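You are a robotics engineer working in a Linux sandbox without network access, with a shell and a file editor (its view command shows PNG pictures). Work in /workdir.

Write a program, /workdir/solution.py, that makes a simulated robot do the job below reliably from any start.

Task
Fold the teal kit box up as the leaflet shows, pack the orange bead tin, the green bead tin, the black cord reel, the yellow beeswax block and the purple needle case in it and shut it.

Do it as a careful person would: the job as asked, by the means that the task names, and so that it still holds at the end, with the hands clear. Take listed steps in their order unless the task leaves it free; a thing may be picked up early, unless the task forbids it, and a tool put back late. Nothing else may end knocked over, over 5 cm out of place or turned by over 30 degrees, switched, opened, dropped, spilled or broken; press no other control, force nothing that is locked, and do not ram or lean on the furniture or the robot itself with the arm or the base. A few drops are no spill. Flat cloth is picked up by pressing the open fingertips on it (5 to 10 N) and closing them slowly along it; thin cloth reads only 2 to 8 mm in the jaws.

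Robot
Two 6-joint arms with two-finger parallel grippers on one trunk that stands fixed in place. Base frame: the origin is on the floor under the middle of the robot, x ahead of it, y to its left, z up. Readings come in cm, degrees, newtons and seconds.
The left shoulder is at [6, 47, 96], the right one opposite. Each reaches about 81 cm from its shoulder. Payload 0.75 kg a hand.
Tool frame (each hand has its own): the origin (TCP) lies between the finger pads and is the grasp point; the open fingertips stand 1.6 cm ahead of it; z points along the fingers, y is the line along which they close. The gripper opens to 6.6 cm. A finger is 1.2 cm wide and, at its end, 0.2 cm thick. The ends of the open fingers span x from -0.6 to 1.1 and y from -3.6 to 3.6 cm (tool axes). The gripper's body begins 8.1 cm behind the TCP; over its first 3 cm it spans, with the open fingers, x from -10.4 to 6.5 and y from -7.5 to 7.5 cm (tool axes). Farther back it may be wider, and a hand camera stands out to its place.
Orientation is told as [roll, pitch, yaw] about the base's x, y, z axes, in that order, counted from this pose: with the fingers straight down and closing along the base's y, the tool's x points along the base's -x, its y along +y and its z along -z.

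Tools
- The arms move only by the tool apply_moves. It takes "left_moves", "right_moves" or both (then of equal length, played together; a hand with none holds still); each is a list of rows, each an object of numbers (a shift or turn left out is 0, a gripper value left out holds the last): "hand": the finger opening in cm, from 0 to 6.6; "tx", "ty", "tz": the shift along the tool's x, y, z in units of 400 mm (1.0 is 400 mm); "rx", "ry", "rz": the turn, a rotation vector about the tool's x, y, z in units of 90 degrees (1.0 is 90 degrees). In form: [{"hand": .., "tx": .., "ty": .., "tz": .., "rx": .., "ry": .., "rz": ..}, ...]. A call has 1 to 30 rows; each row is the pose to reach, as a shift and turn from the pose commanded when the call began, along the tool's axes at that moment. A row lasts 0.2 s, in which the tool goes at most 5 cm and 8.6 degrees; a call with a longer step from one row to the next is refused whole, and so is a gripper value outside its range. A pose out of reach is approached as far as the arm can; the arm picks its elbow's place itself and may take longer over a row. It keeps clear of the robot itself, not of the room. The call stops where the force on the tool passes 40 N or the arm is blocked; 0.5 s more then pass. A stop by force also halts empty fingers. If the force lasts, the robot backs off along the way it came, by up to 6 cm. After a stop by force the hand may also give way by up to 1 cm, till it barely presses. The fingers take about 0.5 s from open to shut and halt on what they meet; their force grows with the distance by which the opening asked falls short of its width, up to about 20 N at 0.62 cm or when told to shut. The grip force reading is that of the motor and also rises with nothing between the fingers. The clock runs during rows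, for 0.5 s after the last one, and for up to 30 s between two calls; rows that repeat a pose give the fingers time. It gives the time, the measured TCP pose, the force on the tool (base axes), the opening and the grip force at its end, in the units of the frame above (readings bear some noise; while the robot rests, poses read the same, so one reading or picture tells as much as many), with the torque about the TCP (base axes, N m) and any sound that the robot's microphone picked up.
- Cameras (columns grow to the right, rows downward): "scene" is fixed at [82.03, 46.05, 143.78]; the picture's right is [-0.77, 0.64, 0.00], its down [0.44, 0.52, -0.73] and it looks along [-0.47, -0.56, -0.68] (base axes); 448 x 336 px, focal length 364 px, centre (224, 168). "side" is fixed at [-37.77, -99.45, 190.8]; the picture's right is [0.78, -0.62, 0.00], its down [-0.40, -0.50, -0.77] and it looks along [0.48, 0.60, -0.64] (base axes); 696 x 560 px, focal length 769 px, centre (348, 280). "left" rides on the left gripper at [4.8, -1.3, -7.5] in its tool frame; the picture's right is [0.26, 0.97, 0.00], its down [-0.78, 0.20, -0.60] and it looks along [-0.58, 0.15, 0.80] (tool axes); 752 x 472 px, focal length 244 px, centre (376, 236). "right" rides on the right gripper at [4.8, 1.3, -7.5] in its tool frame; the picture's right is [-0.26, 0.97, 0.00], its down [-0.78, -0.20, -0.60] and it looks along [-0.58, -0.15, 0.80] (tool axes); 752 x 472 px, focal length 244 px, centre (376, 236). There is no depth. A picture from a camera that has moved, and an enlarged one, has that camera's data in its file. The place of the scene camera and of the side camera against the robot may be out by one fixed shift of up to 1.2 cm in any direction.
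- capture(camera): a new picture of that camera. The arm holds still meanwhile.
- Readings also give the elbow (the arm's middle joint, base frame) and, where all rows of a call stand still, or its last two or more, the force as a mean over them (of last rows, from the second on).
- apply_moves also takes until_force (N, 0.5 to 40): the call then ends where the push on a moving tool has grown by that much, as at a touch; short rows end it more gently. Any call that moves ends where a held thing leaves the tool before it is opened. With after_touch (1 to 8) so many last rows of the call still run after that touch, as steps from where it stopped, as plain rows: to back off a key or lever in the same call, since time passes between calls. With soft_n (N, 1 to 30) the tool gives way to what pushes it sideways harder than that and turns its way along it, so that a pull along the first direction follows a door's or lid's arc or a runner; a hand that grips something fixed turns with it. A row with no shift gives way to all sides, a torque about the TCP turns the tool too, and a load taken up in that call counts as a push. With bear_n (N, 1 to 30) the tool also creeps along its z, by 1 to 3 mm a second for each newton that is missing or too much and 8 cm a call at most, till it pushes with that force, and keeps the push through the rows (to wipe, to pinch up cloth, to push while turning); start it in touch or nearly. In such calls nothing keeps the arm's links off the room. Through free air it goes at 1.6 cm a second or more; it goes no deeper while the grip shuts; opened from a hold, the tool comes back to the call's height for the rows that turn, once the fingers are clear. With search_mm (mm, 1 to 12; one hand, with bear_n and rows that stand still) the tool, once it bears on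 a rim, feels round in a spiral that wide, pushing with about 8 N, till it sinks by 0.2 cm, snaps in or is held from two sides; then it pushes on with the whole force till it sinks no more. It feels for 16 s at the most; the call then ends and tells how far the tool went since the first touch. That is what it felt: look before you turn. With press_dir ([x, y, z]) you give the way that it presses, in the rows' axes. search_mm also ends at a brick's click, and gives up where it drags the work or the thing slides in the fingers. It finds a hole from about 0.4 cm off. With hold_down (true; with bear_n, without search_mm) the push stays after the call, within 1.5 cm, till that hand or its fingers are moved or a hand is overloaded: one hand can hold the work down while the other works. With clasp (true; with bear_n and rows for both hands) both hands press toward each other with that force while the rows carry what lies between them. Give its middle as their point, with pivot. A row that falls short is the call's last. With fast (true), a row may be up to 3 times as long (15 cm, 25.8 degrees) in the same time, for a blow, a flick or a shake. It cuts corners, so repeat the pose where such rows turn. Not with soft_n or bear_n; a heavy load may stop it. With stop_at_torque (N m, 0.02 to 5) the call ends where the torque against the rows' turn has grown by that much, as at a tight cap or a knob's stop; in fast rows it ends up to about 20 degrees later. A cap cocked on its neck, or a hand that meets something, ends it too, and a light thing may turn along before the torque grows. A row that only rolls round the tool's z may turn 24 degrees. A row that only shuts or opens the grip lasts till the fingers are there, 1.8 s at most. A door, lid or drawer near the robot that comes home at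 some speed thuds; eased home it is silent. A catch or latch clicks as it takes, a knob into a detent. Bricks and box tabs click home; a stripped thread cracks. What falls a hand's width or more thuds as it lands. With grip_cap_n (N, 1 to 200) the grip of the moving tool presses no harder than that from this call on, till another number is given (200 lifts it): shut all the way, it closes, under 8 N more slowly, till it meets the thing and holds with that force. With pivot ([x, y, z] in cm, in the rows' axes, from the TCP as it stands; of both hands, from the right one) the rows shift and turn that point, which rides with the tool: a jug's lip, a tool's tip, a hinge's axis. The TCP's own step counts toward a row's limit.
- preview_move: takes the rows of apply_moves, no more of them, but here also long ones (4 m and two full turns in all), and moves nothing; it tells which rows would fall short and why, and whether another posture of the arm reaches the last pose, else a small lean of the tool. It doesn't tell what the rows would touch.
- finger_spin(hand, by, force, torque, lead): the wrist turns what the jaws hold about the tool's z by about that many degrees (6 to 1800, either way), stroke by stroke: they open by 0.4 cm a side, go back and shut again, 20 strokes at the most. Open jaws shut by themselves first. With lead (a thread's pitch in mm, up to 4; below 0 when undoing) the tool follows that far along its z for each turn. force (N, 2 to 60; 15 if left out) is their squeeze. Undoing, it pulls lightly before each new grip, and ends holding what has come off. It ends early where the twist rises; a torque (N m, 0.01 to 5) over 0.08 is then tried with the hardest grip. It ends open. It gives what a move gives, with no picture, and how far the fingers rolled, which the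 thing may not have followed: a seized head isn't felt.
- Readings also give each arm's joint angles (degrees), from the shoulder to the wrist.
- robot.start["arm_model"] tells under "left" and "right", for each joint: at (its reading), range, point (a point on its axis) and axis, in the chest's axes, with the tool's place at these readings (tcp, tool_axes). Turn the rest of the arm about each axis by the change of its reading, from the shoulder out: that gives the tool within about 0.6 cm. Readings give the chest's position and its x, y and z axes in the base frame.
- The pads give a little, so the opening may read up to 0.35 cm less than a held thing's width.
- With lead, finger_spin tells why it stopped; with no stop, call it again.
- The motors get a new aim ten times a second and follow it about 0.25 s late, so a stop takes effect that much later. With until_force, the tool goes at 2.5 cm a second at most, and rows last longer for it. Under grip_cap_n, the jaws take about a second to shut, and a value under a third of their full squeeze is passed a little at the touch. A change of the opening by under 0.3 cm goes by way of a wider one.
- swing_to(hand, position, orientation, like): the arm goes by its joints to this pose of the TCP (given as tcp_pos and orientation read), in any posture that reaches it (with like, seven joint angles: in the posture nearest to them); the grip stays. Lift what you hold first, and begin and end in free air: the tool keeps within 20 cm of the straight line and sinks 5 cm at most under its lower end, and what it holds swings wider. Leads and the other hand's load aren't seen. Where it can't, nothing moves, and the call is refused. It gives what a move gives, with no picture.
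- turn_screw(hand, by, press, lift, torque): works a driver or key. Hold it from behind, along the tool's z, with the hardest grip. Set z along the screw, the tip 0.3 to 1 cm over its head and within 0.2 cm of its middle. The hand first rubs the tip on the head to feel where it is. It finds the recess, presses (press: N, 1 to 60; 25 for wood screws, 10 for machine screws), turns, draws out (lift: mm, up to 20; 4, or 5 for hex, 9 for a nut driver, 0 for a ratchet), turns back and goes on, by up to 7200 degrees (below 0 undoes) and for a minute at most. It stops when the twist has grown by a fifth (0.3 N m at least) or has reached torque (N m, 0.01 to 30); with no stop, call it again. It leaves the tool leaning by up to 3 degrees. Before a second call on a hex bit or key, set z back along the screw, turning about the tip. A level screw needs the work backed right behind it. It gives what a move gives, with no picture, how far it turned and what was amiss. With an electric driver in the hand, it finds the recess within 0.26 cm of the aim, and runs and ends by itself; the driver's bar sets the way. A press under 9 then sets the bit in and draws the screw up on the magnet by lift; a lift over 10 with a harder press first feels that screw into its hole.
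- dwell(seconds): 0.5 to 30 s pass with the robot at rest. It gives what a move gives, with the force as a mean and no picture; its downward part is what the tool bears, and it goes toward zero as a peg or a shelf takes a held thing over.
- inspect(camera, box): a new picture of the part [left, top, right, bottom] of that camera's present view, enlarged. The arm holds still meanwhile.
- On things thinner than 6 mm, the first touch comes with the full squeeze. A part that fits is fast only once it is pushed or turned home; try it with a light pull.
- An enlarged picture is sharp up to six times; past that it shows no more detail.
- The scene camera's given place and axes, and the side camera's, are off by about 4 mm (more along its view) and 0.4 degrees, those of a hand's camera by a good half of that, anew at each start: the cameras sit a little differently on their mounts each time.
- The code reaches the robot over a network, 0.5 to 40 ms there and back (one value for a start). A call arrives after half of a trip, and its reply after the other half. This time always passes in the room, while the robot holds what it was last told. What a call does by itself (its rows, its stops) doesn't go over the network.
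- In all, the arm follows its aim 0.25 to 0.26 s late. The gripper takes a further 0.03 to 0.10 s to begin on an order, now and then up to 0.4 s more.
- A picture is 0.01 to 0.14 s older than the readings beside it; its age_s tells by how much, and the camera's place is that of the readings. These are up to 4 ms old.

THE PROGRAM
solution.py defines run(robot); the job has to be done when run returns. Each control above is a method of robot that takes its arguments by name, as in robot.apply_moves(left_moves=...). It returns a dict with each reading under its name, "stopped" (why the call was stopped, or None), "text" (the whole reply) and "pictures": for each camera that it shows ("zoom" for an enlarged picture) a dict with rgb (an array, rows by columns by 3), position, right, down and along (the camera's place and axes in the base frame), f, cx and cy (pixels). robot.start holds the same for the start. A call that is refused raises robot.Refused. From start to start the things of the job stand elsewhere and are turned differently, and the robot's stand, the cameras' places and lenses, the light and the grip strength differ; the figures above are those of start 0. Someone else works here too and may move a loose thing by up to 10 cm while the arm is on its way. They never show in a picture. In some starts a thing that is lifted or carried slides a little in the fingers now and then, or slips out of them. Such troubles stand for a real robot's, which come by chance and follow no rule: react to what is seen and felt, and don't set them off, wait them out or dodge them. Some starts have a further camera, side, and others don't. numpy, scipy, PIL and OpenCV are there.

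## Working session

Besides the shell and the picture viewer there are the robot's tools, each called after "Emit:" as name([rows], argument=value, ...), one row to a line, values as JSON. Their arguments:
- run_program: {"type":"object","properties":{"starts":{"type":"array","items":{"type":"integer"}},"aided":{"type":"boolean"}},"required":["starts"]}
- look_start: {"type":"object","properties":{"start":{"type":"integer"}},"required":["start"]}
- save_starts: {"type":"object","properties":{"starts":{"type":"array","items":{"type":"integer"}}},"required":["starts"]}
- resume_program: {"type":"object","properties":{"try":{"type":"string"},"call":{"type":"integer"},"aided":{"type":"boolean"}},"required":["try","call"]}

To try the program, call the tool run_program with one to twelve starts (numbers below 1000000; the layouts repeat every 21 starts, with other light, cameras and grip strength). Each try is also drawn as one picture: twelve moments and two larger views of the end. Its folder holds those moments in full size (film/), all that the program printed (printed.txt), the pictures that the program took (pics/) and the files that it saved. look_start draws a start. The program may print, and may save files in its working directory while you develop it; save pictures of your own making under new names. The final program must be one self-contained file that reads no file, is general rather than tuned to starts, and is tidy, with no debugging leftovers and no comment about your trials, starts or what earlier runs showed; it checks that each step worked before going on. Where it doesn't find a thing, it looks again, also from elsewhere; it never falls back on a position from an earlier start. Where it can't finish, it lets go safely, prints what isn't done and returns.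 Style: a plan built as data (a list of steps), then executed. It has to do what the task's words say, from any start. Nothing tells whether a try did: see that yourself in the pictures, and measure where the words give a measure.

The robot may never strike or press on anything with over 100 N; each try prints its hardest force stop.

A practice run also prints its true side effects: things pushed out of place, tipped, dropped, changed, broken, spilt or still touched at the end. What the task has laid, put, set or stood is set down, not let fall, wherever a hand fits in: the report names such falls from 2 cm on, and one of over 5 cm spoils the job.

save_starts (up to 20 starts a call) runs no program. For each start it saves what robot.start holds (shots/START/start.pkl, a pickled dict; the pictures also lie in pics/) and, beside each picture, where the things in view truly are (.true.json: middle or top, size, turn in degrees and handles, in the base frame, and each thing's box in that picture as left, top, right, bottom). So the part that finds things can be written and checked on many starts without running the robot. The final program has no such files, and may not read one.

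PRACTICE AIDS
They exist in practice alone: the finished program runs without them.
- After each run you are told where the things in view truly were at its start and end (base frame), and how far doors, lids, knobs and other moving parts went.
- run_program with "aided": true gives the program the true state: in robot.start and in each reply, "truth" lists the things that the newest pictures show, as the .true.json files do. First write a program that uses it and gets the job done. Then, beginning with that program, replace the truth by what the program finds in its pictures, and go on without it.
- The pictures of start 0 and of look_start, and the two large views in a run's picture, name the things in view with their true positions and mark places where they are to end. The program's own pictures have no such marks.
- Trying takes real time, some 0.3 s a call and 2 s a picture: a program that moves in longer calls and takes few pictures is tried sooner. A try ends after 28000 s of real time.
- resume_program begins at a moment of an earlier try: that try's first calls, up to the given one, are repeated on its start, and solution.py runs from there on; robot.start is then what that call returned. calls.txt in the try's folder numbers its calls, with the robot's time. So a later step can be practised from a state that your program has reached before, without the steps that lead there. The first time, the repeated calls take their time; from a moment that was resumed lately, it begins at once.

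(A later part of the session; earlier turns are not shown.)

```bash
cd /workdir && sed -n 400,740p src/d_tasks.py
```

```text
        return [*self.shove(section, 30)[::3], *[section.outer((0, height), 0, 3) for height in (self.DEPTH, 10)]]

    def shove(self, section, wall):
        """Waypoints on which the outer fingertip pushes a half-raised front wall upright."""
        fingers = heading(90 + self.LEAN)
        spot = along_card((4.3, wall)) - fingers * 0.9 if wall < 38 else along_card((3.4, wall))
        return [*[section.outer(spot + shift, self.LEAN, WIDE) for shift in ((1.2, 0) + 6 * fingers, (1.2, 0), (0, 0))],
                *[section.outer(along_card((3.4, angle)), self.LEAN, WIDE).pushing(-section.out * (angle - 30) / 15)
                  for angle in np.linspace(max(wall, 38) + 5, 90, 9)]]

    def rolling(self, section, direction, press):
        """The outer fingertip is on the front wall, the inner one on the inner wall, which points in a direction."""
        inner = self.HINGE + 3 * heading(direction)
        outer = np.array([np.interp(direction, [205, 235], [0.4, 0.1]), np.interp(direction, [160, 195, 235], [3.1, 2.2, 1.7])])
        return section.inner(inner, min(-8, bearing(outer - inner)), norm(outer - inner), press)

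    def work(self, job, section):
        arm, press, ways = job.left, 3, self.shove(section, job.box['front wall'])
        job.travel(arm, ways[0], alone=False)
        arm.settle(*ways[1:], within=0.3, tries=2, step=1.2)
        job.note('upright', section.tips(arm))
        arm.settle(*[section.outer(along_card((height, 89)), self.LEAN, width).pushing(-section.out * 2.5 - UP * 1.5)
                     for height, width in ((3.2, 6), (3.0, 5.4), (3.0, 4.9))], within=0.35, tries=2)
        job.note('closer', section.tips(arm))
        arm.trim = np.zeros(6)
        arm.move(self.rolling(section, 160, 1).pushing(-section.out * 2), step=0.6, angle=4, hold=1)
        for _ in range(14):
            direction = bearing(section.tips(arm)[0] - self.HINGE) % 360
            job.note('roll', direction, press, section.tips(arm))
            if direction > 231 and arm.width < 2.8:
                break
            if direction < 145 or press > np.interp(direction, [160, 210], [7, 24]):
                raise Trouble("the inner wall doesn't come over")
            arm.move(self.rolling(section, min(241, direction + 13), press), step=0.5, angle=4, hold=1)
            press = min(20, press + 3 * (bearing(section.tips(arm)[0] - self.HINGE) % 360 < direction + 8))
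        return self.lock(job, section)

    def lock(self, job, section):
        """Rocks the squeezing hand, which lifts the tabs over the base till they drop into their slots."""
        arm = job.left
        arm.heard.clear()

        def clicks():
            return ' '.join(arm.heard).count('click')

        def squeezing(tilt, press, pull=0):
            way = section.outer((0.05, self.DEPTH), tilt, max(0.8, arm.width - 0.4)).opened(0)
            return way.pushing(section.out * pull - UP * press)

        arm.settle(section.outer((0.05, self.DEPTH), -5, 2.4, 4).opened(min(arm.grip, 2.3)), within=0.3, tries=1)
        job.note('narrow', section.tips(arm))
        if arm.width > 2.95:
            raise Trouble("the inner wall's edge is caught on a finger")
        arm.move(squeezing(0, 2), hold=3)
        job.note('squeeze', section.tips(arm))
        for count in range(12):
            if clicks() > 1:
                break
            if arm.width > 1.1:
                arm.move(squeezing(-19, 3, min(7, 3 + count)), angle=4, hold=3 + count, grip_cap_n=200)
                job.note('lift', section.tips(arm))
                arm.move(squeezing(0, 3, min(7, 3 + count)), angle=4, hold=2)
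            else:
                arm.move(squeezing(-3, 0), hold=3, grip_cap_n=7)
                job.note('ease', section.tips(arm))
                if count > 4 and count % 2:
                    arm.move(arm.way.opened(1.4), section.outer((0.05, 2), 0, 1.4), hold=1)
                    arm.move(section.outer((0.05, 2), 0, 0.9).opened(0), hold=4, grip_cap_n=13)
                arm.move(squeezing(3, 8 + 8 * (count > 4)), step=0.5, angle=2, hold=3)
            job.note('rock', section.tips(arm))
        arm.move(section.middle((-0.45, self.DEPTH + 0.4), 0, 4), hold=1, grip_cap_n=200)
        arm.rise(12)
        return self.outcome if clicks() else dict(zip(self.CHAIN, (52, 58, 45)))


class BackTask(SteadiedTask):
    CREASE, HOLD_AT, SLANT, PRESS = (-3.5, 6.4), (5.6, -5.95, 4.5), 54, 12


class RaiseBack(BackTask):
    """Lifts the lid by its flap till the back wall stands upright, and eases it back.

    The lid is pulled taut meanwhile, or its own crease might give way first. The right hand pinches
    the side wall, or the box would tip over its front edge. No thing may lie behind the lid
    by then, as it would have to be carried high over it.
    """
    name, outcome, least, HOLD_AT = 'back wall', {'back wall': 42, 'lid': 2}, 30, (8.65, -3.3, 3.3)
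    KEEP_FREE, ASIDE = grid_points((-39, 10), (27, 21), 3, 0).reshape(-1, 3), 0
    HALFWAY, TOP, REST = (45, 90, 0.6), (100, 140, 0.6), (48, 101, 0)

    def done(self, job):
        return job.box['back wall'] >= self.least

    def review(self, job):
        """If only the lid has come up, an ear lies over the crease."""
        self.least -= 4
        if job.stuck:
            self.KEEP_FREE = Task.KEEP_FREE
        if job.box['back wall'] < 15 < job.box['lid']:
            job.carry_out([BackEar(side, min(92, job.box[f'{side} back ear'] + 4)) for side in SIDES], [self])

    def take_hold(self, job, arm, hold):
        arm.settle(hold.shifted(UP * 0.6), hold, within=0.15, tries=2)
        arm.move(hold.opened(0), hold=2, grip_cap_n=200)
        arm.move(hold.opened(0).pushing(-UP * self.PRESS), hold=1)
        job.note('hold', (arm.where(hold.tip).point - hold.point) @ job.box.axes, arm.load)
        return 0.06 < arm.width < 0.6

    def leave(self, job):
        hold = job.right.way.pushing(ZERO)
        job.right.move(hold, hold=1)
        job.right.move(hold.opened(3.5), hold=1)
        job.right.move(self.near(hold).opened(3.5))

    @staticmethod
    def flap(section, lift, direction, pull=0, at=1.9, grip=None):
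        """The fingers lie along the flap, whose crease is lifted to an angle and pulled beyond the flat length."""
        return section.middle(along_card((16.15 + pull, lift), (at, direction - lift), face=0), direction - 90, grip)

    def reaching(self, section):
        """Waypoints that get the flap between the jaws, and its pose then; one that droops is pushed back first."""
        wall, lid, flap = (section.box[name] for name in ('back wall', 'lid', 'flap'))
        direction = np.clip(wall + lid + flap, 58, self.TOP[1])
        back = max(0, wall + lid + flap - direction - 10) / 2
        crease = along_card((4.35, wall - back), (11.8, lid - back), face=0)
        pose = bearing(crease), direction, norm(crease) - 16.15
        if not back:
            return [self.flap(section, *pose, at, 3) for at in (9, 5.5, 1.9)], pose
        under = [along_card((4.35, wall - by), (11.8, lid - by), (3.6, flap), face=0) - 1.7 * heading(direction)
                 for by in np.linspace(0, back, 5)]
        beside = under[0] - 1.3 * heading(direction - 90)
        ways = [section.inner(spot, direction - 90, WIDE) for spot in (beside + 4 * heading(direction), beside, *under)]
        return ways + [section.inner(under[-1], direction - 90, width) for width in (5, 3.6, 2.4, 1.4)], pose

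    def left_course(self, section):
        ways = self.reaching(section)[0]
        return [ways[0], ways[1], ways[-1], self.flap(section, *self.HALFWAY), self.flap(section, *self.TOP)]

    def work(self, job, section):
        arm, (ways, pose) = job.left, self.reaching(section)
        job.travel(arm, ways[0].shifted(UP * 2), alone=False)
        arm.move(*ways, hold=1)
        job.note('reach', section.tips(arm))
        arm.move(self.flap(section, *pose, grip=0), hold=2, grip_cap_n=200)
        job.note('grip', section.tips(arm))
        poses = [pose, *[self.HALFWAY] * int(pose[0] < self.HALFWAY[0] - 10), self.TOP]
        for part in np.array_split(densify(poses, (4, 5, 0.2)), 4):
            arm.move(*[self.flap(section, *each) for each in part])
            job.note('lift', part[-1], section.tips(arm), (job.right.where(job.right.way.tip).point - job.right.way.point) @ job.box.axes)
        arm.move(arm.way, hold=4)
        job.note('raised', section.tips(arm))
        arm.move(*[self.flap(section, *each) for each in np.linspace(self.TOP, self.REST, 10)])
        arm.move(self.flap(section, *self.REST, grip=4), hold=1)
        arm.move(self.flap(section, *self.REST, at=8, grip=WIDE))


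class Straighten(RaiseBack):
    """Bends a flap back out that is too far in to hold the lid shut."""
    name, outcome = 'bent flap', {'back wall': 48, 'lid': 30, 'flap': 64}
    TOP, REST = (92, 140, 0.7), (70, 140, -0.3)

    def review(self, job):
        pass


class Shut(BackTask):
    """Pushes the lid over from behind, pinches the flap in under it, leads it down into the box and presses it home.

    The flap is bent in while the lid stands upright, as the back wall would give way to that later.
    A pinch is the flap's angle and how far from their crease the flap and the lid are touched.
    """
    name, outcome, tries, looks = 'lid', {'back wall': 89, 'lid': 93, 'flap': 86}, 6, 2
    STEEP, PUSH, FIRST, HOLDING = 93, 3, (2.8, 1.7), (128, 2.4, 2.8)
    NARROWEST, GENTLE = 1.9, 1.5  # an opening and a squeeze that hold the bent flap without bending it much farther
    BENDING = ((90, 2.8, 2.2), (112, 2.7, 2.6), HOLDING)
    ENTERED, HOME = ((-11.9, 5.15), (-9.1, 6.0)), (((-12.8, 5.3), (-9.15, 5.4)), ((-12.9, 5.4), (-9.2, 4.6)))

    def done(self, job):
        return 78 < job.box['back wall'] < 95 and self.direction(job.box) > 174

    def review(self, job):
        if not self.tucked(job.box) and job.box['flap'] > 76:
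            job.attempt([Straighten(), self])

    @staticmethod
    def direction(box):
        return box['back wall'] + box['lid']

    def tucked(self, box):
        """Only the flap in the box keeps the lid this low."""
        return self.direction(box) > 150

    @staticmethod
    def links(box, direction):
        """The back wall and the lid when the lid is pushed round to a direction."""
        wall, lid = box['back wall'], box['lid']
        wall = min(90, wall + (direction - wall - lid) * 1.15 / (1 + 0.7 * (18 + lid) / (18 + wall)))
        return (4.35, wall), (11.8, direction - wall)

    def pinch(self, section, direction, pinch=HOLDING):
        (flap, on_flap, on_lid), links = pinch, self.links(section.box, direction)
        outer = along_card(*links, (-on_lid, 0))
        line = outer - along_card(*links, (on_flap, flap))
        return section.outer(outer, bearing(line), norm(line), self.PUSH)

    def behind(self, section, direction):
        """The outer fingertip is behind the lid, and the flap between the open fingers."""
        links = self.links(section.box, direction)
        spot = along_card(*links, (-2.6, 0)) if direction > 90 else along_card(*links) - (0, 2.6)
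        return section.outer(spot, np.interp(direction, [70, self.STEEP, self.STEEP + 40], [0, -44, -4]), WIDE)

    def left_course(self, section):
        return [self.behind(section, 42).shifted(UP * 9), *[self.behind(section, angle) for angle in (42, 70, self.STEEP)],
                self.pinch(section, self.STEEP, (60, *self.FIRST)), *[self.pinch(section, angle) for angle in (self.STEEP, 144, 168)],
                section.astride(*self.HOME[-1])]

    def course(self, box, flip):
        if self.tucked(box):
            return {'left': [self.section(box, flip).astride(*self.HOME[-1]).shifted(UP * height) for height in (6, 0)]}
        return super().course(box, flip)

    def attempt(self, job, flip):
        if not self.tucked(job.box):
            return super().attempt(job, flip)
        section = self.section(job.box, flip)
        job.travel(job.left, section.astride(*self.HOME[0]).shifted(UP * 7))
        job.left.move(section.astride(*self.HOME[0]).shifted(UP * 3))
        self.press_home(job, section)
        return self.outcome

    def bend_flap(self, job, section, direction):
        """Gets the flap and the lid between the fingertips, bent so far that they don't slip out."""
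        arm, first = job.left, (np.clip(section.box['flap'] - 4, 35, 66), *self.FIRST)
        spot, tilt = along_card(*self.links(section.box, direction), (-self.FIRST[1], 0)), direction - 147
        arm.settle(section.outer(spot, tilt, WIDE), within=0.2, tries=1)
        arm.move(section.outer(spot, tilt, 5.6), section.outer(spot, tilt, 4.8), hold=1)
        pinches = densify([first, *self.BENDING], (4, 0.17, 0.2))
        give = np.interp([pinch[0] for pinch in pinches], [first[0], 110], [0, 0.018 * section.box['lid']])
        ways = [self.pinch(section, direction, pinch).shifted(-UP * sink) for pinch, sink in zip(pinches, give)]
        narrowest = ways[-1].grip - 0.15
        grips = narrowest + np.round((np.minimum.accumulate([way.grip for way in ways]) - narrowest - 0.05) / GRIP_STEP) * GRIP_STEP
        for part in np.array_split(np.arange(len(ways)), 6):
            arm.settle(*[ways[i].opened(grips[i]) for i in part], within=0.25, tries=1)
            job.note('bend', section.tips(arm))
            if arm.squeeze > 10:
                raise Trouble("the flap's edge is caught on a finger")
        arm.settle(arm.way.opened(self.NARROWEST), within=0.2, tries=2, grip_cap_n=self.GENTLE)
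        job.note('gentle', section.tips(arm))

    def lead(self, job, section, first, last):
        arm = job.left
        arm.settle(*[self.pinch(section, angle).opened(None) for angle in np.linspace(first, last, 7)], within=0.25, tries=2)
        job.note('lead', last, section.tips(arm))
        if not 1.7 < arm.width < 3.3 or norm(arm.where(arm.way.tip).point - arm.way.point) > 0.7:
            raise Trouble("the lid doesn't follow the fingers")

    @staticmethod
    def press_home(job, section):
        arm = job.left
        for spots in Shut.HOME:
            arm.settle(section.astride(*spots, press=4), within=0.25, tries=1, step=1.2, grip_cap_n=200)
            job.note('home', section.tips(arm))
        arm.move(arm.way.shifted(-UP * 0.4).pushing(-UP * 11), hold=2)
        arm.wait(8)
        job.note('pressed', section.tips(arm))
        arm.move(arm.way.shifted(UP * 1.5).pushing(ZERO), hold=1)
        arm.rise(18)

    def work(self, job, section):
        arm, first = job.left, self.direction(job.box)
        steep = max(self.STEEP, first + 8)
        start = self.behind(section, first).shifted(section.out * np.interp(first, [70, 95], [1.4, 0.6]))
        job.travel(arm, start.shifted(-10 * start.rot[:, 2]), alone=False)
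        arm.move(start)
        arm.settle(*[self.behind(section, angle) for angle in np.linspace(first, steep, 16)], within=0.15, tries=2)
        job.note('over', section.tips(arm))
        self.bend_flap(job, section, steep)
        self.lead(job, section, steep, 126)
        self.lead(job, section, 126, 144)
        self.leave(job, 18)
        self.lead(job, section, 144, 158)
        self.lead(job, section, 158, 168)
        arm.settle(section.astride(*self.ENTERED, press=4), within=0.25, tries=1, step=1.2)
        job.note('home', section.tips(arm))
        self.press_home(job, section)


class Pack(Task):
    """Puts a thing in its slot, by way of a spot on the table if no hand reaches both."""
    tries, patience = 8, 3

    def __init__(self, thing):
        self.thing, self.name = thing, thing.name

    def done(self, job):
        return job.inside(self.thing)

    def attempt(self, job, _):
        thing, (x, y, angle) = self.thing, self.thing.slot
        slots = np.array([(*job.box.at(x, y)[:2], job.box.place[2] + angle + half, 0) for half in (0, 180)])
        if job.transfer(thing, slots, CARD):
            return
        spots = job.free_spots(thing, job.box.points(FACES))
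        onward = job.onward(thing, spots[:, :3], slots[:, :3])
        spots[:, 3] += (norm(spots[:, :2] - (33, job.box.place[1] - 4), axis=1) / 4 - 4 * np.clip(onward, -4, 2)
                        + 20 * (norm(spots[:, :2] - job.things[thing][:2], axis=1) < 2))
        if onward.max(initial=0) < 0.4 or norm(job.box.place[:2] - WORKPLACE) > 16:
            job.make_ready([Shut()])
        elif not job.transfer(thing, spots, 0):
            raise Trouble(f'no hand can take the {self.name}')

    def review(self, job):
        if self.thing not in job.spot({self.thing, *filter(job.inside, THINGS)}, job.views, 2.2):
            job.seek(self.thing)


def side_panel(side):
    sign = -1 if side == 'left' else 1
    return Fold(f'{side} side', (8.65 * sign, 0), (sign, 0), 4.35, 152, 83)


def wing(side):
    sign = -1 if side == 'left' else 1
    return Fold(f'{side} wing', (8.2 * sign, 18), (sign, 0), 3.55, 159, 87)


def make_plan():
    """The leaflet's steps and the packing; within a step the order is free."""
    return [
        ('raise the sides', [side_panel(side) for side in SIDES]),
        ('turn the ears in', [Ear(side, 'front') for side in SIDES] + [Ear(side, 'back', 70) for side in SIDES]),
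        ('crease the wall top', [WallTop()]),
        ('raise the front wall', [RaiseFront()]),
        ('roll the inner wall over', [RollOver()]),
        ('turn the wings and the flap in', [wing(side) for side in SIDES]
         + [Fold('flap', (0, 22.55), (0, 1), 3.6, 132, 60)] + [BackEar(side) for side in SIDES]),
        ('raise the back wall', [RaiseBack()]),
        ('pack the five things', [Pack(thing) for thing in THINGS]),
        ('shut the lid', [Shut()]),
    ]
```

```bash
cd /workdir && sed -n 272,330p src/e_job.py; cat sec.sh; cat dev/second.py; cat dev/ed.py
```

```text
        """Takes a new state of the box; what is packed goes along with it."""
        for thing in filter(self.inside, self.things):
            self.things[thing][:2] = box.at(*(on_table(self.things[thing]) - self.box.origin) @ self.box.axes)[:2]
        self.box = box

    # ------------------------------------------------------------ moving the box

    def loose_things(self):
        return [thing for thing in self.things if not self.inside(thing)]

    def inside(self, thing):
        x, y, _ = (on_table(self.things[thing]) - self.box.origin) @ self.box.axes
        return abs(x) < 7.3 and -4.4 < y < 4.8 and self.box['front wall'] > UPRIGHT

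    def gaps(self, points, places):
        """How far each loose thing is from the low ones of these points, at each place of the box."""
        points, axes = points[points[:, 2] < TABLE + 3], turn(places[:, 2:] * UP)
        return {thing: distance_to(np.einsum('ni,nij->nj', on_table(self.things[thing]) - places * [1, 1, 0], axes), points)
                - thing.radius for thing in self.loose_things()}

    def crowding(self, points, places):
        """What it costs that these points come near the loose things, at each place of the box."""
        return sum((np.clip(4 - gap, 0, 3) / 3 + (gap < 1.5) * (1 + 40 * (thing in self.stuck))
                    for thing, gap in self.gaps(points, places).items()), np.zeros(len(places)))

    def fitness(self, task, box, places):
        """The leeway that a task has at each place of the box, for each of its choices."""
        box = box.moved(ZERO)
        return np.array([np.min([self.room.leeway_at(side, ways, places) for side, ways in task.course(box, choice).items()]
                                + [np.full(len(places), 9.0)], 0) for choice in task.choices])

    def workspace(self, task):
        """The card, the hands' low parts in a task and what else it needs free, for the box at the origin."""
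        box = self.box.moved(ZERO)
        hands = [way.tcp + WHOLE_HAND @ way.rot.T for ways in task.course(box, task.choices[0]).values() for way in ways]
        return np.concatenate([box.points(FACES), task.KEEP_FREE, *[hand[hand[:, 2] < TABLE + 3] for hand in hands]])

    def ready(self, task):
        here = self.box.place[None]
        return (self.fitness(task, self.box, here).max() > 0.3 and self.room.gap_at(self.box, here)[0] > -1.5
                and self.crowding(self.workspace(task), here)[0] < 40)

    def choose_route(self, tasks):
        """The cheapest way to a place that suits the next tasks: its first hold and stretch, and all its places."""
        box, count = self.box, len(PLACES)
        gap = self.room.gap_at(box, PLACES)
        toll = 1 + 25 * np.clip(1.5 - gap, 0, 9) + 1.5 * self.crowding(box.moved(ZERO).points(FACES), PLACES)
        holds, links, starts = [(arm, hold) for arm in self.arms for hold in handles(box)], [], []
        here = norm(wrap(PLACES - box.place) * [1, 1, 0.25], axis=1)
        for k, (arm, hold) in enumerate(holds):
            held = self.room.leeway_at(arm.side, [hold, hold.shifted(UP * 6)], np.vstack([PLACES, box.place])) > 0.6
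            usable = held[LINKS[0]] & held[LINKS[1]] & (trailing(hold) if hold.grip else True)
            first, last, step = (part[usable] for part in LINKS)
            length = norm(step * [1, 1, 2 if hold.grip else 1], axis=1) * (1 + (arm is self.right))
            links.append((first + k * count, last + k * count, length * (toll[first] + toll[last]) / 4))
            cells = np.flatnonzero(held[:-1])
            links.append((cells + k * count, cells + len(holds) * count, np.full(len(cells), 22.0)))
            if held[-1] and here[cells].min() < 4:
                starts.append(k * count + cells[here[cells].argmin()])
#!/bin/bash
# sec.sh RUN START 'task regex' [count] [skip]
awk -v pat="^# ($3)" '/^# /{p=($0~pat)} p' runs/$1_start$2/log.txt | grep -v " end \| look " | sed 's/the force on the tool passed its limit at/F/; s/(the readings.*//; s/; the commanded.*//' | grep -v "^! .*stopped" | tail -n +${5:-1} | head -${4:-60} | cut -c1-220
import re,glob,sys
for f in sorted(sum((glob.glob(f'runs/{r}_start*/log.txt') for r in sys.argv[1:]),[])):
    t=open(f).read(); parts=re.split(r'^# ',t,flags=re.M)
    for i,p in enumerate(parts):
        if not p.startswith('lid') or ' over ' not in p: continue
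        est=re.findall(r'= est .*?(BW\d+)( LID-?\d+)? (FL\d+)',''.join(parts[:i+1]).split(' over ')[0] if 0 else ''.join(parts[:i])+p.split(' over ')[0])[-1]
        def g(k,n=0):
            m=re.findall(rf' {k} .*? w([\d.]+) g(\d+) F(-?\d+)\S* \| BW(\d+) LID(-?\d+) FL(\d+)',p)
            return '%s/%s w%s'%(m[n][4],m[n][5],m[n][0][:3]) if m else '-'
        if int((est[1] or ' LID0')[4:])>8: print(f[5:-8],''.join(est),'| hold',g('hold')[:5],'over',g('over')[:5],'bend',g('bend',-1),'gent',g('gentle'),'126',g('lead 126'),'144',g('lead 144'),'168',g('lead 168'),'OK' if re.search(r'= tru.*LID9',p) else '')
class Ed:
    def __init__(s,name): s.p='/workdir/src/'+name+'.py'; s.s=open(s.p).read()
    def rep(s,a,b):
        assert s.s.count(a)==1,(s.s.count(a),a); s.s=s.s.replace(a,b); s.save()
    def cut(s,a,b,new):
        i=s.s.index(a); j=s.s.index(b,i); s.s=s.s[:i]+new+s.s[j:]; s.save()
    def save(s): open(s.p,'w').write(s.s)
A,B,C,D,E=[Ed(n) for n in('a_core','b_box','c_room','d_tasks','e_job')]
```

```bash
cd /workdir && ./sec.sh 101 50 'lid' 110 | cut -c1-170
```

```text
# lid call 706 t=1186
  706 route [34.0,16.0,0.0] 2.54 30.12 1 w6.60 g0 F-4/-1 | BW34 LID-0 FL56 @31.8,3.7,-27 t0
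  723 hold [-0.11,-0.11,-0.2] 18.60 w3.47 g0 F19/-2 | BW34 LID-0 FL56 @33.4,16.0,0 t0
  729 over [[-5.09,18.12],[-0.37,13.51]] w6.60 g0 F0/18 | BW34 LID6 FL56 @33.4,15.8,-1 t0
  734 bend [[-2.81,17.14],[-0.19,14.16]] w3.97 g0 F-4/17 | BW34 LID6 FL70 @33.4,15.8,-1 t0
  736 bend [[-3.25,16.76],[-0.27,14.15]] w3.97 g0 F-4/18 | BW34 LID7 FL80 @33.4,15.8,-1 t0
  737 bend [[-3.2,16.22],[-0.26,14.2]] w3.56 g0 F-1/18 | BW34 LID8 FL89 @33.4,15.8,-1 t0
  739 bend [[-3.21,15.77],[-0.46,14.09]] w3.22 g0 F3/18 | BW34 LID8 FL99 @33.4,15.8,-1 t0
  741 bend [[-2.8,15.15],[-0.4,13.79]] w2.76 g1 F3/17 | BW34 LID7 FL116 @33.4,15.8,-1 t0
  743 bend [[-2.38,14.84],[-0.31,13.58]] w2.42 g2 F4/18 | BW34 LID9 FL127 @33.4,15.8,-1 t0
  746 gentle [[-2.26,14.74],[-0.13,13.46]] w2.48 g2 F2/19 | BW34 LID9 FL128 @33.4,15.8,-1 t0
  749 lead 126 [[-7.58,11.75],[-5.1,11.85]] w2.48 g3 F4/18 | BW34 LID33 FL132 @33.4,15.8,-1 t0
  750 lead 144 [[-9.51,9.01],[-7.18,9.86]] w2.48 g2 F2/18 | BW34 LID51 FL131 @33.4,15.8,-1 t0
  753 lead 158 [[-10.43,6.54],[-8.36,7.96]] w2.51 g3 F2/-3 | BW34 LID66 FL131 @33.6,15.7,-2 t0
  755 lead 168 [[-10.3,5.06],[-9.05,6.28]] w1.74 g13 F5/-3 | BW34 LID77 FL157 @33.7,15.7,-1 t0
  757 home [[-11.92,4.95],[-9.07,5.81]] w2.98 g1 F-1/-3 | BW34 LID82 FL96 @33.7,15.8,-2 t0
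  759 home [[-12.75,5.18],[-9.06,5.28]] w3.69 g0 F-3/-2 | BW34 LID86 FL92 @33.7,15.8,-2 t0
  760 home [[-12.79,5.44],[-9.22,4.67]] w3.66 g0 F-2/-2 | BW34 LID90 FL89 @33.7,15.8,-2 t0
  763 pressed [[-12.52,4.82],[-8.94,4.06]] w3.66 g0 F2/-2 | BW34 LID95 FL85 @33.7,15.8,-2 t0
= est FW90 WT83 IW96 BW85 LID77 FL141 LS90 LF90 LB103 LW99 RS90 RF90 RB103 RW98 @34.1,15.9,-2
= tru FW89 WT95 IW84 BW85 LID78 FL88 LS90 LF90 LB91 LW99 RS91 RF90 RB92 RW98 @33.7,15.8,-2 t0
# lid call 770 t=1280
  STOP stopped in row 2 (left hand): F 50 N 
# lid call 804 t=1328
  808 hold [-0.22,-0.12,-0.39] 21.70 w3.53 g0 F22/3 | BW49 LID35 FL64 @33.4,15.2,0 t0
  814 over [[-2.55,17.13],[2.26,12.61]] w6.60 g0 F2/21 | BW49 LID42 FL64 @33.4,15.3,0 t0
  819 bend [[-0.56,15.84],[2.31,13.0]] w4.03 g0 F-4/21 | BW49 LID47 FL82 @33.4,15.3,0 t0
  821 bend [[-0.91,15.3],[2.27,12.82]] w4.03 g0 F-3/20 | BW49 LID47 FL84 @33.4,15.3,0 t0
  822 bend [[-0.87,14.79],[2.15,12.77]] w3.63 g1 F-1/21 | BW49 LID48 FL93 @33.4,15.3,0 t0
  824 bend [[-0.67,14.0],[1.95,12.46]] w3.04 g1 F3/20 | BW49 LID56 FL104 @33.4,15.3,0 t0
  825 bend [[-0.37,13.53],[2.24,12.1]] w2.98 g2 F1/20 | BW49 LID58 FL112 @33.4,15.3,0 t0
  827 bend [[0.33,13.08],[2.28,11.93]] w2.26 g3 F3/20 | BW49 LID58 FL130 @33.4,15.3,0 t0
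  830 gentle [[0.22,13.03],[2.12,11.92]] w2.20 g2 F1/20 | BW49 LID59 FL132 @33.4,15.3,0 t0
  834 lead 126 [[-6.57,11.61],[-4.37,11.67]] w2.20 g2 F2/20 | BW49 LID65 FL116 @33.4,15.3,0 t0
  837 lead 144 [[-11.14,8.87],[-6.55,10.42]] w4.84 g3 F16/20 | BW49 LID64 FL82 @33.4,15.3,0 t0
! lid: the lid doesn't follow the fingers
# lid call 874 t=1423
  874 route [34.0,16.0,0.0] 2.54 1.00 1 w6.60 g0 F-6/3 | BW44 LID35 FL64 @33.1,14.6,4 t0
  889 hold [-0.15,0.04,-0.4] 19.80 w3.44 g0 F20/2 | BW44 LID36 FL64 @33.4,15.5,-2 t0
  894 over [[-2.24,17.31],[2.48,12.74]] w6.57 g0 F-4/19 | BW44 LID42 FL64 @33.4,15.5,-2 t0
  898 bend [[-0.34,15.76],[2.47,12.96]] w3.97 g0 F-4/19 | BW44 LID46 FL82 @33.4,15.5,-2 t0
  900 bend [[-0.59,15.15],[2.54,12.7]] w3.97 g0 F-4/19 | BW44 LID47 FL87 @33.4,15.5,-2 t0
  901 bend [[-0.64,14.66],[2.34,12.64]] w3.60 g0 F-4/19 | BW44 LID49 FL96 @33.4,15.5,-2 t0
  903 bend [[-0.5,14.13],[2.26,12.48]] w3.22 g1 F1/18 | BW44 LID53 FL103 @33.4,15.5,-2 t0
  904 bend [[-0.19,13.58],[2.3,12.19]] w2.85 g1 F2/19 | BW44 LID57 FL114 @33.4,15.5,-2 t0
  906 bend [[0.4,13.22],[2.42,12.0]] w2.36 g2 F3/19 | BW44 LID61 FL122 @33.4,15.5,-2 t0
  908 gentle [[0.43,13.1],[2.4,11.92]] w2.29 g2 F4/19 | BW44 LID62 FL125 @33.4,15.5,-2 t0
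  STOP stopped in row 2 (left hand): the held thing left the tool
  915 lead 126 [[-6.31,11.7],[-4.36,11.77]] w1.95 g2 F-2/22 | BW44 LID65 FL119 @33.4,15.5,-1 t0
  918 lead 144 [[-10.85,9.45],[-6.74,10.82]] w4.34 g5 F24/20 | BW44 LID64 FL82 @33.4,15.6,-1 t0
! lid: the lid doesn't follow the fingers
= est FW90 WT83 IW96 BW49 LID47 FL22 LS90 LF90 LB104 LW98 RS90 RF90 RB105 RW96 @33.9,15.4,1
= tru FW89 WT94 IW85 BW51 LID46 FL82 LS92 LF90 LB103 LW97 RS92 RF90 RB103 RW98 @33.4,15.4,1 t0
# lid call 929 t=1494
  934 hold [-0.23,0.04,-0.39] 18.80 w3.47 g0 F19/2 | BW50 LID46 FL82 @33.5,15.1,0 t0
  940 over [[-5.39,16.17],[0.19,12.65]] w6.60 g0 F2/20 | BW50 LID48 FL82 @33.5,15.1,0 t0
  945 bend [[-2.94,15.78],[0.26,12.71]] w4.43 g0 F-6/19 | BW50 LID51 FL82 @33.5,15.1,0 t0
  947 bend [[-3.18,15.11],[0.1,12.77]] w4.03 g0 F-5/19 | BW50 LID50 FL82 @33.5,15.1,0 t0
  949 bend [[-3.48,14.62],[0.09,12.74]] w4.03 g1 F3/21 | BW50 LID51 FL86 @33.5,15.1,0 t0
  950 bend [[-3.21,13.62],[0.13,12.3]] w3.60 g0 F1/18 | BW50 LID58 FL99 @33.5,15.1,0 t0
  951 bend [[-2.93,12.95],[0.16,11.95]] w3.25 g0 F1/20 | BW50 LID65 FL107 @33.5,15.1,0 t0
  953 bend [[-2.03,12.39],[0.28,11.59]] w2.45 g2 F0/19 | BW50 LID65 FL130 @33.5,15.1,0 t0
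  956 gentle [[-2.0,12.41],[0.37,11.57]] w2.51 g2 F-0/18 | BW50 LID65 FL130 @33.5,15.1,0 t0
  960 lead 126 [[-6.25,11.5],[-3.77,11.59]] w2.48 g2 F1/20 | BW50 LID66 FL115 @33.5,15.1,0 t0
  963 lead 144 [[-10.8,8.4],[-5.45,10.28]] w5.67 g4 F15/20 | BW50 LID64 FL82 @33.5,15.1,0 t0
! lid: the lid doesn't follow the fingers
  STOP stopped in row 6 (left hand): the held thing left the tool
= est FW90 WT83 IW96 BW50 LID47 FL5 LS90 LF90 LB105 LW98 RS90 RF90 RB105 RW96 @34.4,14.4,4
= tru FW89 WT95 IW84 BW51 LID46 FL79 LS92 LF90 LB103 LW98 RS92 RF90 RB103 RW98 @33.9,14.4,4 t0
# lid call 977 t=1560
  981 hold [-0.28,0.06,-0.4] 20.40 w3.50 g0 F20/2 | BW51 LID46 FL79 @33.9,14.2,2 t0
  986 over [[-5.37,16.13],[0.23,12.65]] w6.60 g0 F-5/21 | BW51 LID48 FL79 @33.9,14.2,2 t0
  991 bend [[-3.07,15.77],[0.13,12.71]] w4.43 g0 F-4/20 | BW51 LID51 FL82 @33.9,14.2,3 t0
  993 bend [[-3.3,15.24],[-0.04,12.88]] w4.03 g0 F-2/20 | BW51 LID49 FL82 @33.9,14.2,3 t0
  995 bend [[-3.51,14.53],[0.05,12.65]] w4.03 g0 F2/21 | BW51 LID51 FL87 @33.9,14.2,3 t0
  996 bend [[-3.33,13.61],[0.02,12.29]] w3.60 g1 F0/19 | BW51 LID59 FL97 @34.0,14.2,3 t0
  997 bend [[-3.02,12.92],[0.08,11.93]] w3.25 g0 F2/20 | BW51 LID65 FL107 @34.0,14.2,3 t0
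  999 bend [[-1.99,12.31],[0.32,11.52]] w2.45 g1 F-1/20 | BW51 LID65 FL132 @34.0,14.2,3 t0
  1002 gentle [[-2.06,12.43],[0.25,11.62]] w2.45 g2 F0/19 | BW51 LID65 FL130 @33.9,14.2,3 t0
  1006 lead 126 [[-6.33,11.58],[-3.88,11.66]] w2.45 g2 F2/19 | BW51 LID66 FL112 @33.9,14.2,3 t0
  1009 lead 144 [[-10.69,8.72],[-5.92,10.38]] w5.05 g4 F19/19 | BW51 LID64 FL82 @33.9,14.2,3 t0
! lid: the lid doesn't follow the fingers
  STOP stopped in row 8 (left hand): the held thing left the tool
= est FW90 WT83 IW96 BW51 LID47 FL4 LS90 LF90 LB104 LW97 RS90 RF90 RB105 RW94 @34.7,13.6,5
= tru FW89 WT95 IW84 BW52 LID46 FL76 LS92 LF90 LB103 LW96 RS92 RF90 RB103 RW96 @34.2,13.6,5 t0
TROUBLE the lid doesn't stay as it should
```

```bash
cd /workdir && grep -h -m3 "out of reach" runs/10[23]_start*/printed.txt | cut -c1-400 | head -5; cat src/b_box.py
```

```text
        0.59614818])) ['stopped', 'text', 'time', 'left_tcp_pos', 'left_orientation', 'left_contact_force', 'left_wrist_torque', 'left_gripper_width', 'left_gripper_force', 'left_joint angles', 'left_elbow', 'left hand out of reach, approached as far as the arm can', 'right_tcp_pos', 'right_orientation', 'right_contact_force', 'right_wrist_torque', 'right_gripper_width', 'right_gripper_force', 'ri
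left hand out of reach, approached as far as the arm can: row 3 (row 3: the arm would meet the robot's body; short by 0
left hand out of reach, approached as far as the arm can: row 4 (row 4: the arm would meet the robot's body; short by 
[('left hand out of reach, approached as far as the arm can', "row 3 (row 3: the arm would meet the robot's body; short by 0.8 cm and 0.0 degrees)")]

# ---------------------------------------------------------------- the box model

def rectangle(half, near, far):
    return [(-half, near), (half, near), (half, far), (-half, far)]


def blank_panels():
    """name: (parent, a point of the crease, the direction away from it, outlines) in the flat blank."""
    tabs = [[(s * 3.05, -15.5), (s * 3.25, -15.8), (s * 6.45, -15.8), (s * 6.6, -15.5)] for s in (1, -1)]
    panels = {
        'base': (None, (0, 0), (0, 1), [rectangle(8.65, -6.4, 6.4)]),
        'front wall': ('base', (0, -6.4), (0, -1), [rectangle(8.8, -10.7, -6.4)]),
        'wall top': ('front wall', (0, -10.7), (0, -1), [rectangle(8.43, -11.35, -10.7)]),
        'inner wall': ('wall top', (0, -11.35), (0, -1),
                       [[(-8.15, -15.5), (8.15, -15.5), (8.42, -11.35), (-8.42, -11.35)]] + tabs),
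        'back wall': ('base', (0, 6.4), (0, 1), [rectangle(8.75, 6.4, 10.75)]),
        'lid': ('back wall', (0, 10.75), (0, 1), [rectangle(8.2, 10.75, 22.55)]),
        'flap': ('lid', (0, 22.55), (0, 1), [[(-7.8, 22.55), (7.8, 22.55), (6.6, 26.15), (-6.6, 26.15)]]),
    }
    for name, s in (('left', -1), ('right', 1)):
        for part, parent, point, away, outline in (
                ('side', 'base', (8.65, 0), (1, 0), [(8.65, -6.1), (13, -6.1), (13, 6.15), (8.65, 6.15)]),
                ('front ear', name + ' side', (10.8, -6.1), (0, -1),
                 [(8.95, -6.1), (8.95, -11.65), (11.85, -11.65), (12.85, -9.7), (12.85, -6.1)]),
                ('back ear', name + ' side', (10.8, 6.15), (0, 1),
                 [(8.95, 6.15), (8.95, 11.2), (11.8, 11.2), (12.85, 9.25), (12.85, 6.15)]),
                ('wing', 'lid', (8.2, 18), (1, 0),
                 [(8.2, 11.45), (9.4, 11.9), (10.3, 12.95), (11.75, 15.35), (11.75, 20.65), (8.2, 21.95)])):
            mirror = np.array([s, 1])
            panels[f'{name} {part}'] = (parent, mirror * point, mirror * away, [mirror * outline])
    return panels


PANELS = blank_panels()
NAMES = list(PANELS)
SLOT = {name: i + 2 for i, name in enumerate(NAMES) if i}  # a state is x, y, yaw and the creases' angles
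STATE = len(NAMES) + 2


def blank_shapes():
    """Points along the card's edges, points on its faces, and the planes that bound each piece.

    A plane is its normal, its offset and whether it is teal, as the faces and the creases are.
    """
    edges, faces, planes, owners = [], [], [], []
    for i, (name, (_, _, _, outlines)) in enumerate(PANELS.items()):
        creases = [(point, away) for other, (parent, point, away, _) in PANELS.items() if parent and name in (other, parent)]
        for outline in outlines:
            corners = np.array(outline, float)
            bounds = [(0, 0, 1, CARD, 1), (0, 0, -1, 0, 1)]
            for a, b in zip(corners, np.roll(corners, -1, 0)):
                length = norm(b - a)
                along = (b - a) / length
                out = np.array([along[1], -along[0]])
                out *= np.sign(out @ (a - corners.mean(0)))
                bounds.append((*out, 0, out @ a, any(norm((np.array([a, b]) - point) @ away) < 0.01 for point, away in creases)))
                if length > 1:
                    edges += [(i, *(a + along * t), z, *along, 0) for z in (0, CARD)
                              for t in np.linspace(0.3, length - 0.3, int(length / 0.55))]
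            grid = np.mgrid[-12.6:13:1.4, -15.1:26:1.4].reshape(2, -1).T
            inside = np.all([grid @ bound[:2] < bound[3] for bound in bounds[2:]], 0)
            faces += [(i, *point, CARD / 2) for point in grid[inside]]
            planes.append(bounds + bounds[-1:] * (8 - len(bounds)))
            owners.append(i)
    return np.array(edges), np.array(faces), np.array(planes), np.array(owners)


def carried_by():
    """Entry [i, j] tells whether panel i turns with crease j."""
    table = np.eye(len(NAMES), dtype=bool)
    for i, name in enumerate(NAMES[1:], 1):
        table[i] |= table[NAMES.index(PANELS[name][0])]
    return table


EDGES, FACES, PLANES, PLANE_PANEL = blank_shapes()
EDGE_PANEL = EDGES[:, 0].astype(int)
CARRIED = carried_by()


class Box:
    """The box in one state: where each panel, crease and edge lies."""

    def __init__(self, state):
        self.state = np.array(state, float)
        self.origin, self.axes = on_table(self.state), turn(UP * self.state[2])
        rots, shifts, pivots, hinges = [self.axes], [self.origin], [self.origin], [UP]
        for name in NAMES[1:]:
            parent, point, away, _ = PANELS[name]
            rot, shift = rots[NAMES.index(parent)], shifts[NAMES.index(parent)]
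            point = np.array([*point, CARD / 2])
            pivots.append(shift + rot @ point)
            hinges.append(rot @ [away[1], -away[0], 0])
            rots.append(turn(hinges[-1] * self[name]) @ rot)
            shifts.append(pivots[-1] - rots[-1] @ point)
        self.rots, self.shifts, self.pivots, self.hinges = map(np.array, (rots, shifts, pivots, hinges))

    def __getitem__(self, name):
        return self.state[SLOT[name]]

    def folded(self, angles):
        state = self.state.copy()
        for name, angle in angles.items():
            state[SLOT[name]] = angle
        return Box(state)

    @property
    def place(self):
        return self.state[:3]

    def moved(self, place):
        return Box([*place, *self.state[3:]])

    def at(self, x, y, z=0.0):
        return self.origin + self.axes @ [x, y, z]

    def points(self, table):
        panel = table[:, 0].astype(int)
        return np.einsum('nij,nj->ni', self.rots[panel], table[:, 1:4]) + self.shifts[panel]

    def shows_face(self, eye, rays):
        """Which rays meet a teal face first, rather than a brown edge or nothing."""
        normals = np.einsum('pij,pkj->kpi', self.rots[PLANE_PANEL], PLANES[..., :3])
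        depth = PLANES[..., 3].T + np.sum(normals * (self.shifts[PLANE_PANEL] - eye), 2)
        slope = normals.astype(np.float32) @ rays.T.astype(np.float32) + np.float32(1e-9)
        reach = depth.astype(np.float32)[..., None] / slope
        entries = np.where(slope < 0, reach, np.float32(0))
        entry, leave = entries.max(0), np.where(slope > 0, reach, np.float32(1e6)).min(0)
        hit = np.where((entry < leave) & (entry > 0), entry, np.inf)
        teal = (entries * PLANES[..., 4].T[..., None].astype(np.float32)).max(0) == entry
        return np.where(teal, hit, np.inf).min(0) < np.minimum(hit.min(0) + 1e-4, 1e5)


# ---------------------------------------------------------------- seeing the box

FINGER_OUTLINES = (np.array([(-9, 128), (90, 148), (303, 151), (304, 190), (186, 414), (120, 480), (-9, 480)]),
                   np.array([(456, 192), (615, 273), (760, 297), (760, 480), (495, 480), (481, 440), (439, 215)]))
HAND_LENS = 244.0, np.array([376.0, 236.0])
CAMERA_WOBBLE = np.array([0.03] * 3 + [0.0015] * 3)
ARM_DOUBT = np.array([0.04, 0.03, 0.03, 0.07, 0.07, 0.07, 0.2, 0.2, 0.25, 0.005, 0.005, 0.005])


def finger_outlines(side):
    """The open fingers' outlines in a hand camera, as slopes of the rays."""
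    return [(outline - HAND_LENS[1]) / HAND_LENS[0] * [1 if side == 'left' else -1, 1] for outline in FINGER_OUTLINES]


class View:
    """A picture, and the camera's pose as far as the arm's errors are known."""

    def __init__(self, picture, arm=None):
        self.arm, self.f, self.centre = arm, picture['f'], np.array([picture['cx'], picture['cy']]) - 0.5
        self.rgb = cv2.GaussianBlur(picture['rgb'].astype(np.float32), (0, 0), 0.8)
        self.teal = self.rgb[..., 1:].mean(2) - self.rgb[..., 0]
        self.clear = np.ones(self.teal.shape, np.float32)
        self.eye, self.axes, self.wobble = np.array(picture['position']), camera_axes(picture), np.zeros(6)
        if arm:
            cv2.fillPoly(self.clear, [np.int32(o * self.f + self.centre) for o in finger_outlines(arm.side)], 0)
            rot = self.axes @ arm.mount[1].T
            self.joints = inverse(arm.side, self.eye - rot @ arm.mount[0], rot)[0]
            self.pose_camera()
        is_teal = self.teal > 0.22 * self.rgb[..., 1] + 2
        self.card = np.where(is_teal, 1, np.where(self.rgb.max(2) < 60, 0, -1)).astype(np.float32) * self.clear

    def pose_camera(self):
        arm = self.arm
        tcp, self.tool, self.pivots, self.hinges = forward(arm.side, self.joints + arm.errors[:6])
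        self.eye = tcp + self.tool @ (arm.mount[0] + arm.errors[6:9] + self.wobble[:3])
        self.axes = self.tool @ turn(np.degrees(arm.errors[9:] + self.wobble[3:])) @ arm.mount[1]

    def project(self, points):
        local = (points - self.eye) @ self.axes
        depth = np.maximum(local[..., 2], 0.1)
        return self.centre + self.f * local[..., :2] / depth[..., None], depth

    def rays(self, pixels):
        return np.concatenate([(pixels - self.centre) / self.f, np.ones_like(pixels[..., :1])], -1) @ self.axes.T

    @staticmethod
    def sample(image, pixels):
        return cv2.remap(image, np.clip(pixels, -9, 9999).astype(np.float32), None, cv2.INTER_LINEAR)

    def colours(self, points):
        """The colours at a grid of points; not a number where they can't be seen."""
        pixels, depth = self.project(points)
        seen = (self.sample(self.clear, pixels) > 0.99) & (depth > 5)
        return np.where(seen[..., None], self.sample(self.rgb, pixels) + 8, np.nan)

    def match(self, box, radius, chosen=slice(None)):
        """Looks for the card's visible edges within a distance of where the model has them."""
        index = np.arange(len(EDGES))[chosen]
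        points = box.points(EDGES[index])
        pixels, depth = self.project(points)
        along = self.project(points + 0.1 * np.einsum('nij,nj->ni', box.rots[EDGE_PANEL[index]], EDGES[index, 4:]))[0] - pixels
        length = norm(along, axis=1) + 1e-9
        across = along[:, ::-1] * [1, -1] / length[:, None]
        keep = (depth > 4) & (length * depth > 0.035 * self.f) & (self.sample(self.clear, pixels[None])[0] > 0.99)
        index, pixels, depth, across = index[keep], pixels[keep], depth[keep], across[keep]
        faces = box.shows_face(self.eye, self.rays(np.concatenate([pixels - 0.7 * across, pixels + 0.7 * across])))
        sign = faces[:len(index)].astype(int) - faces[len(index):]
        index, pixels, depth, across = (a[sign != 0] for a in (index, pixels, depth, across * sign[:, None]))
        if not len(index):
            return Matches(self, index, pixels, across, np.zeros(0, bool))
        span = max(2.0, radius * self.f / np.median(depth))
        steps = np.arange(-np.ceil(span) - 2, np.ceil(span) + 2.1, 0.5)
        line = pixels[:, None] + across[:, None] * steps[:, None]
        teal, clear = self.sample(self.teal, line), self.sample(self.clear, line) > 0.99
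        drop = teal[:, :-4] - teal[:, 4:]
        inner = np.pad(teal, ((0, 0), (2, 2)), 'edge')
        inner, outer = inner[:, :-8], inner[:, 8:]
        real = (inner > 8) & (inner - outer > 0.6 * (inner + 12)) & clear[:, :-4] & clear[:, 4:]
        peak = real[:, 1:-1] & (drop[:, 1:-1] >= drop[:, :-2]) & (drop[:, 1:-1] > drop[:, 2:])
        best = np.where(peak, abs(steps[3:-3]), np.inf).argmin(1)
        rows = np.arange(len(index))
        before, top, after = (drop[rows, best + k] for k in range(3))
        offset = steps[3:-3][best] + 0.25 * (before - after) / np.minimum(before - 2 * top + after, -1e-6)
        return Matches(self, index, pixels + across * offset[:, None], across, peak[rows, best])


class Matches(NamedTuple):
    """Edge points that a view should show, where they were seen, and which were found at all."""
    view: View
    index: np.ndarray
    pixels: np.ndarray
    across: np.ndarray
    found: np.ndarray

    def misfit(self, box):
        """Distances of the found edges from the model's, and their slopes by state and by arm error."""
        view, index, across = self.view, self.index[self.found], self.across[self.found]
        points = box.points(EDGES[index])
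        pixels, depth = view.project(points)
        error = np.sum((pixels - self.pixels[self.found]) * across, 1) * depth / view.f
        normal = np.column_stack([across, -np.sum(across * (pixels - view.centre), 1) / view.f]) @ view.axes.T

        def by_turn(pivots, hinges):
            return np.cross(points, normal) @ hinges.T - normal @ np.cross(hinges, pivots).T

        by_state = np.radians(by_turn(box.pivots, box.hinges)) * CARRIED[EDGE_PANEL[index]]
        by_arm = [by_turn(view.pivots, view.hinges), normal @ view.tool, by_turn(view.eye[None], view.tool.T)]
        return error, np.column_stack([normal[:, :2], by_state]), -np.column_stack(by_arm)


def adjust(box, matches, prior, doubt, scale, wobble=CAMERA_WOBBLE, arms=(), rounds=3):
    """Robust least squares over the box's state, each view's wobble and, if given, the arms' errors."""
    first_view = STATE + 12 * len(arms)
    sigma = np.concatenate([doubt, *[ARM_DOUBT] * len(arms), *[wobble] * len(matches)])
    for _ in range(rounds):
        now = np.concatenate([box.state - prior, *[arm.errors for arm in arms], *[m.view.wobble for m in matches]])
        information, pull = np.diag(sigma ** -2.0), now / sigma ** 2
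        for k, match in enumerate(matches):
            error, by_state, by_arm = match.misfit(box)
            slopes = np.zeros((len(error), len(sigma)))
            slopes[:, :STATE], slopes[:, first_view + 6 * k:first_view + 6 * k + 6] = by_state, by_arm[:, 6:]
            if match.view.arm in arms:
                first = STATE + 12 * arms.index(match.view.arm)
                slopes[:, first:first + 12] = by_arm
            weighted = slopes.T / (1 + (error / scale) ** 2) / max(0.12, scale) ** 2
            information += weighted @ slopes
            pull += weighted @ error
        change = -np.linalg.solve(information, pull)
        box = Box(box.state + change[:STATE])
        for k, arm in enumerate(arms):
            arm.errors = arm.errors + change[STATE + 12 * k:STATE + 12 * k + 12]
        for k, match in enumerate(matches):
            match.view.wobble = match.view.wobble + change[first_view + 6 * k:first_view + 6 * k + 6]
            match.view.pose_camera()
    return box, np.sqrt(np.diag(np.linalg.inv(information)))[:STATE]


def refine(box, views, prior, doubt, radii=(1.6, 0.8, 0.4, 0.2), **options):
    """Draws the model onto the edges in the pictures, from coarse to fine."""
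    for radius in radii:
        box, spread = adjust(box, [view.match(box, radius) for view in views], prior, doubt, radius / 3, **options)
    return box, spread


def agreement(box, views, radius=0.13, chosen=slice(None)):
    """For each panel, how many edge points are found, and how many should be."""
    matches = [view.match(box, radius, chosen) for view in views]
    panels = np.concatenate([EDGE_PANEL[m.index] for m in matches])
    found = np.concatenate([m.found for m in matches])
    return np.bincount(panels, found, len(NAMES)), np.bincount(panels, None, len(NAMES))


def merit(box, views, radius=0.13, chosen=slice(None)):
    found, due = agreement(box, views, radius, chosen)
    return found.sum() - 0.4 * due.sum()


def search(box, views, span, yaw_span=180, count=3):
    """Places near the box's where its shape best covers the teal in the pictures."""
    shape = box.moved((0, 0, 0)).points(FACES)

    def scan(points, middle, reach, step, yaws):
        shifts = np.mgrid[-reach:reach + 0.1:step, -reach:reach + 0.1:step, 0:1].reshape(3, -1).T + [*middle, 0]
        results = []
        for yaw in yaws:
            spots = points @ turn(UP * yaw).T + shifts[:, None]
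            cover = sum(view.sample(view.card, view.project(spots)[0]).sum(1) for view in views)
            results.append((cover.max(), *shifts[cover.argmax(), :2], wrap(yaw)))
        return sorted(results, reverse=True)

    rough = []
    for _, *place in scan(shape[::3], box.state[:2], span, 2.0, box.state[2] + np.arange(-yaw_span, yaw_span + 1, 10.0)):
        if len(rough) < count and all(abs(wrap(place[2] - other[2])) > 25 for other in rough):
            rough.append(place)
    return [box.moved(scan(shape, place[:2], 2.1, 0.7, place[2] + np.arange(-9, 10, 3.0))[0][1:]) for place in rough]


def guess_creases(box, views, names, doubt):
    """Tries other angles for some creases and keeps the state that fits best."""
    chosen = CARRIED[EDGE_PANEL][:, [NAMES.index(name) for name in names]].any(1) & (np.arange(len(EDGES)) % 2 == 0)
    ticks = np.arange(0, 111, (5, 11, 18)[min(len(names), 3) - 1])
    trials = [box.folded(dict(zip(names, angles)))
              for angles in np.stack(np.meshgrid(*[ticks] * len(names)), -1).reshape(-1, len(names))]
    trials.sort(key=lambda trial: -merit(trial, views, 0.15 + 0.15 * len(names), chosen))
    fits = [refine(trial, views, trial.state, doubt, (0.6, 0.3, 0.2))[0] for trial in trials[:len(names) + 1]]
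    best = max(fits, key=lambda fit: merit(fit, views))
    gain = agreement(best, views)[0].sum() - agreement(box, views)[0].sum()
    return best if gain > 2 and merit(best, views) > merit(box, views) else box


def fit_box(box, views, doubt):
    """The state that fits the pictures, its spread, and the share of due edges that were found."""
    prior = box.state
    fits = [refine(box, views, prior, doubt, radii)[0] for radii in ((1.6, 0.8, 0.4, 0.2), (0.5, 0.3, 0.2))]
    box = max(fits, key=lambda fit: merit(fit, views))
    groups = [['left side'], ['right side'], ['front wall', 'wall top', 'inner wall'], ['back wall', 'lid']]
    groups += [[name] for name in NAMES if name.endswith(('ear', 'wing', 'flap'))]
    for group in groups:
        found, due = agreement(box, views)
        names = [name for name in group if doubt[SLOT[name]] > 5]
        panels = [NAMES.index(name) for name in group]
        if names and any(found[i] < 0.6 * due[i] + 1 for i in panels if NAMES[i] != 'wall top'):
            box = guess_creases(box, views, names, doubt)
    box, spread = refine(box, views, box.state, doubt, (0.2,))
    found, due = agreement(box, views)
    return box, spread, found.sum() / max(due.sum(), 60)
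```

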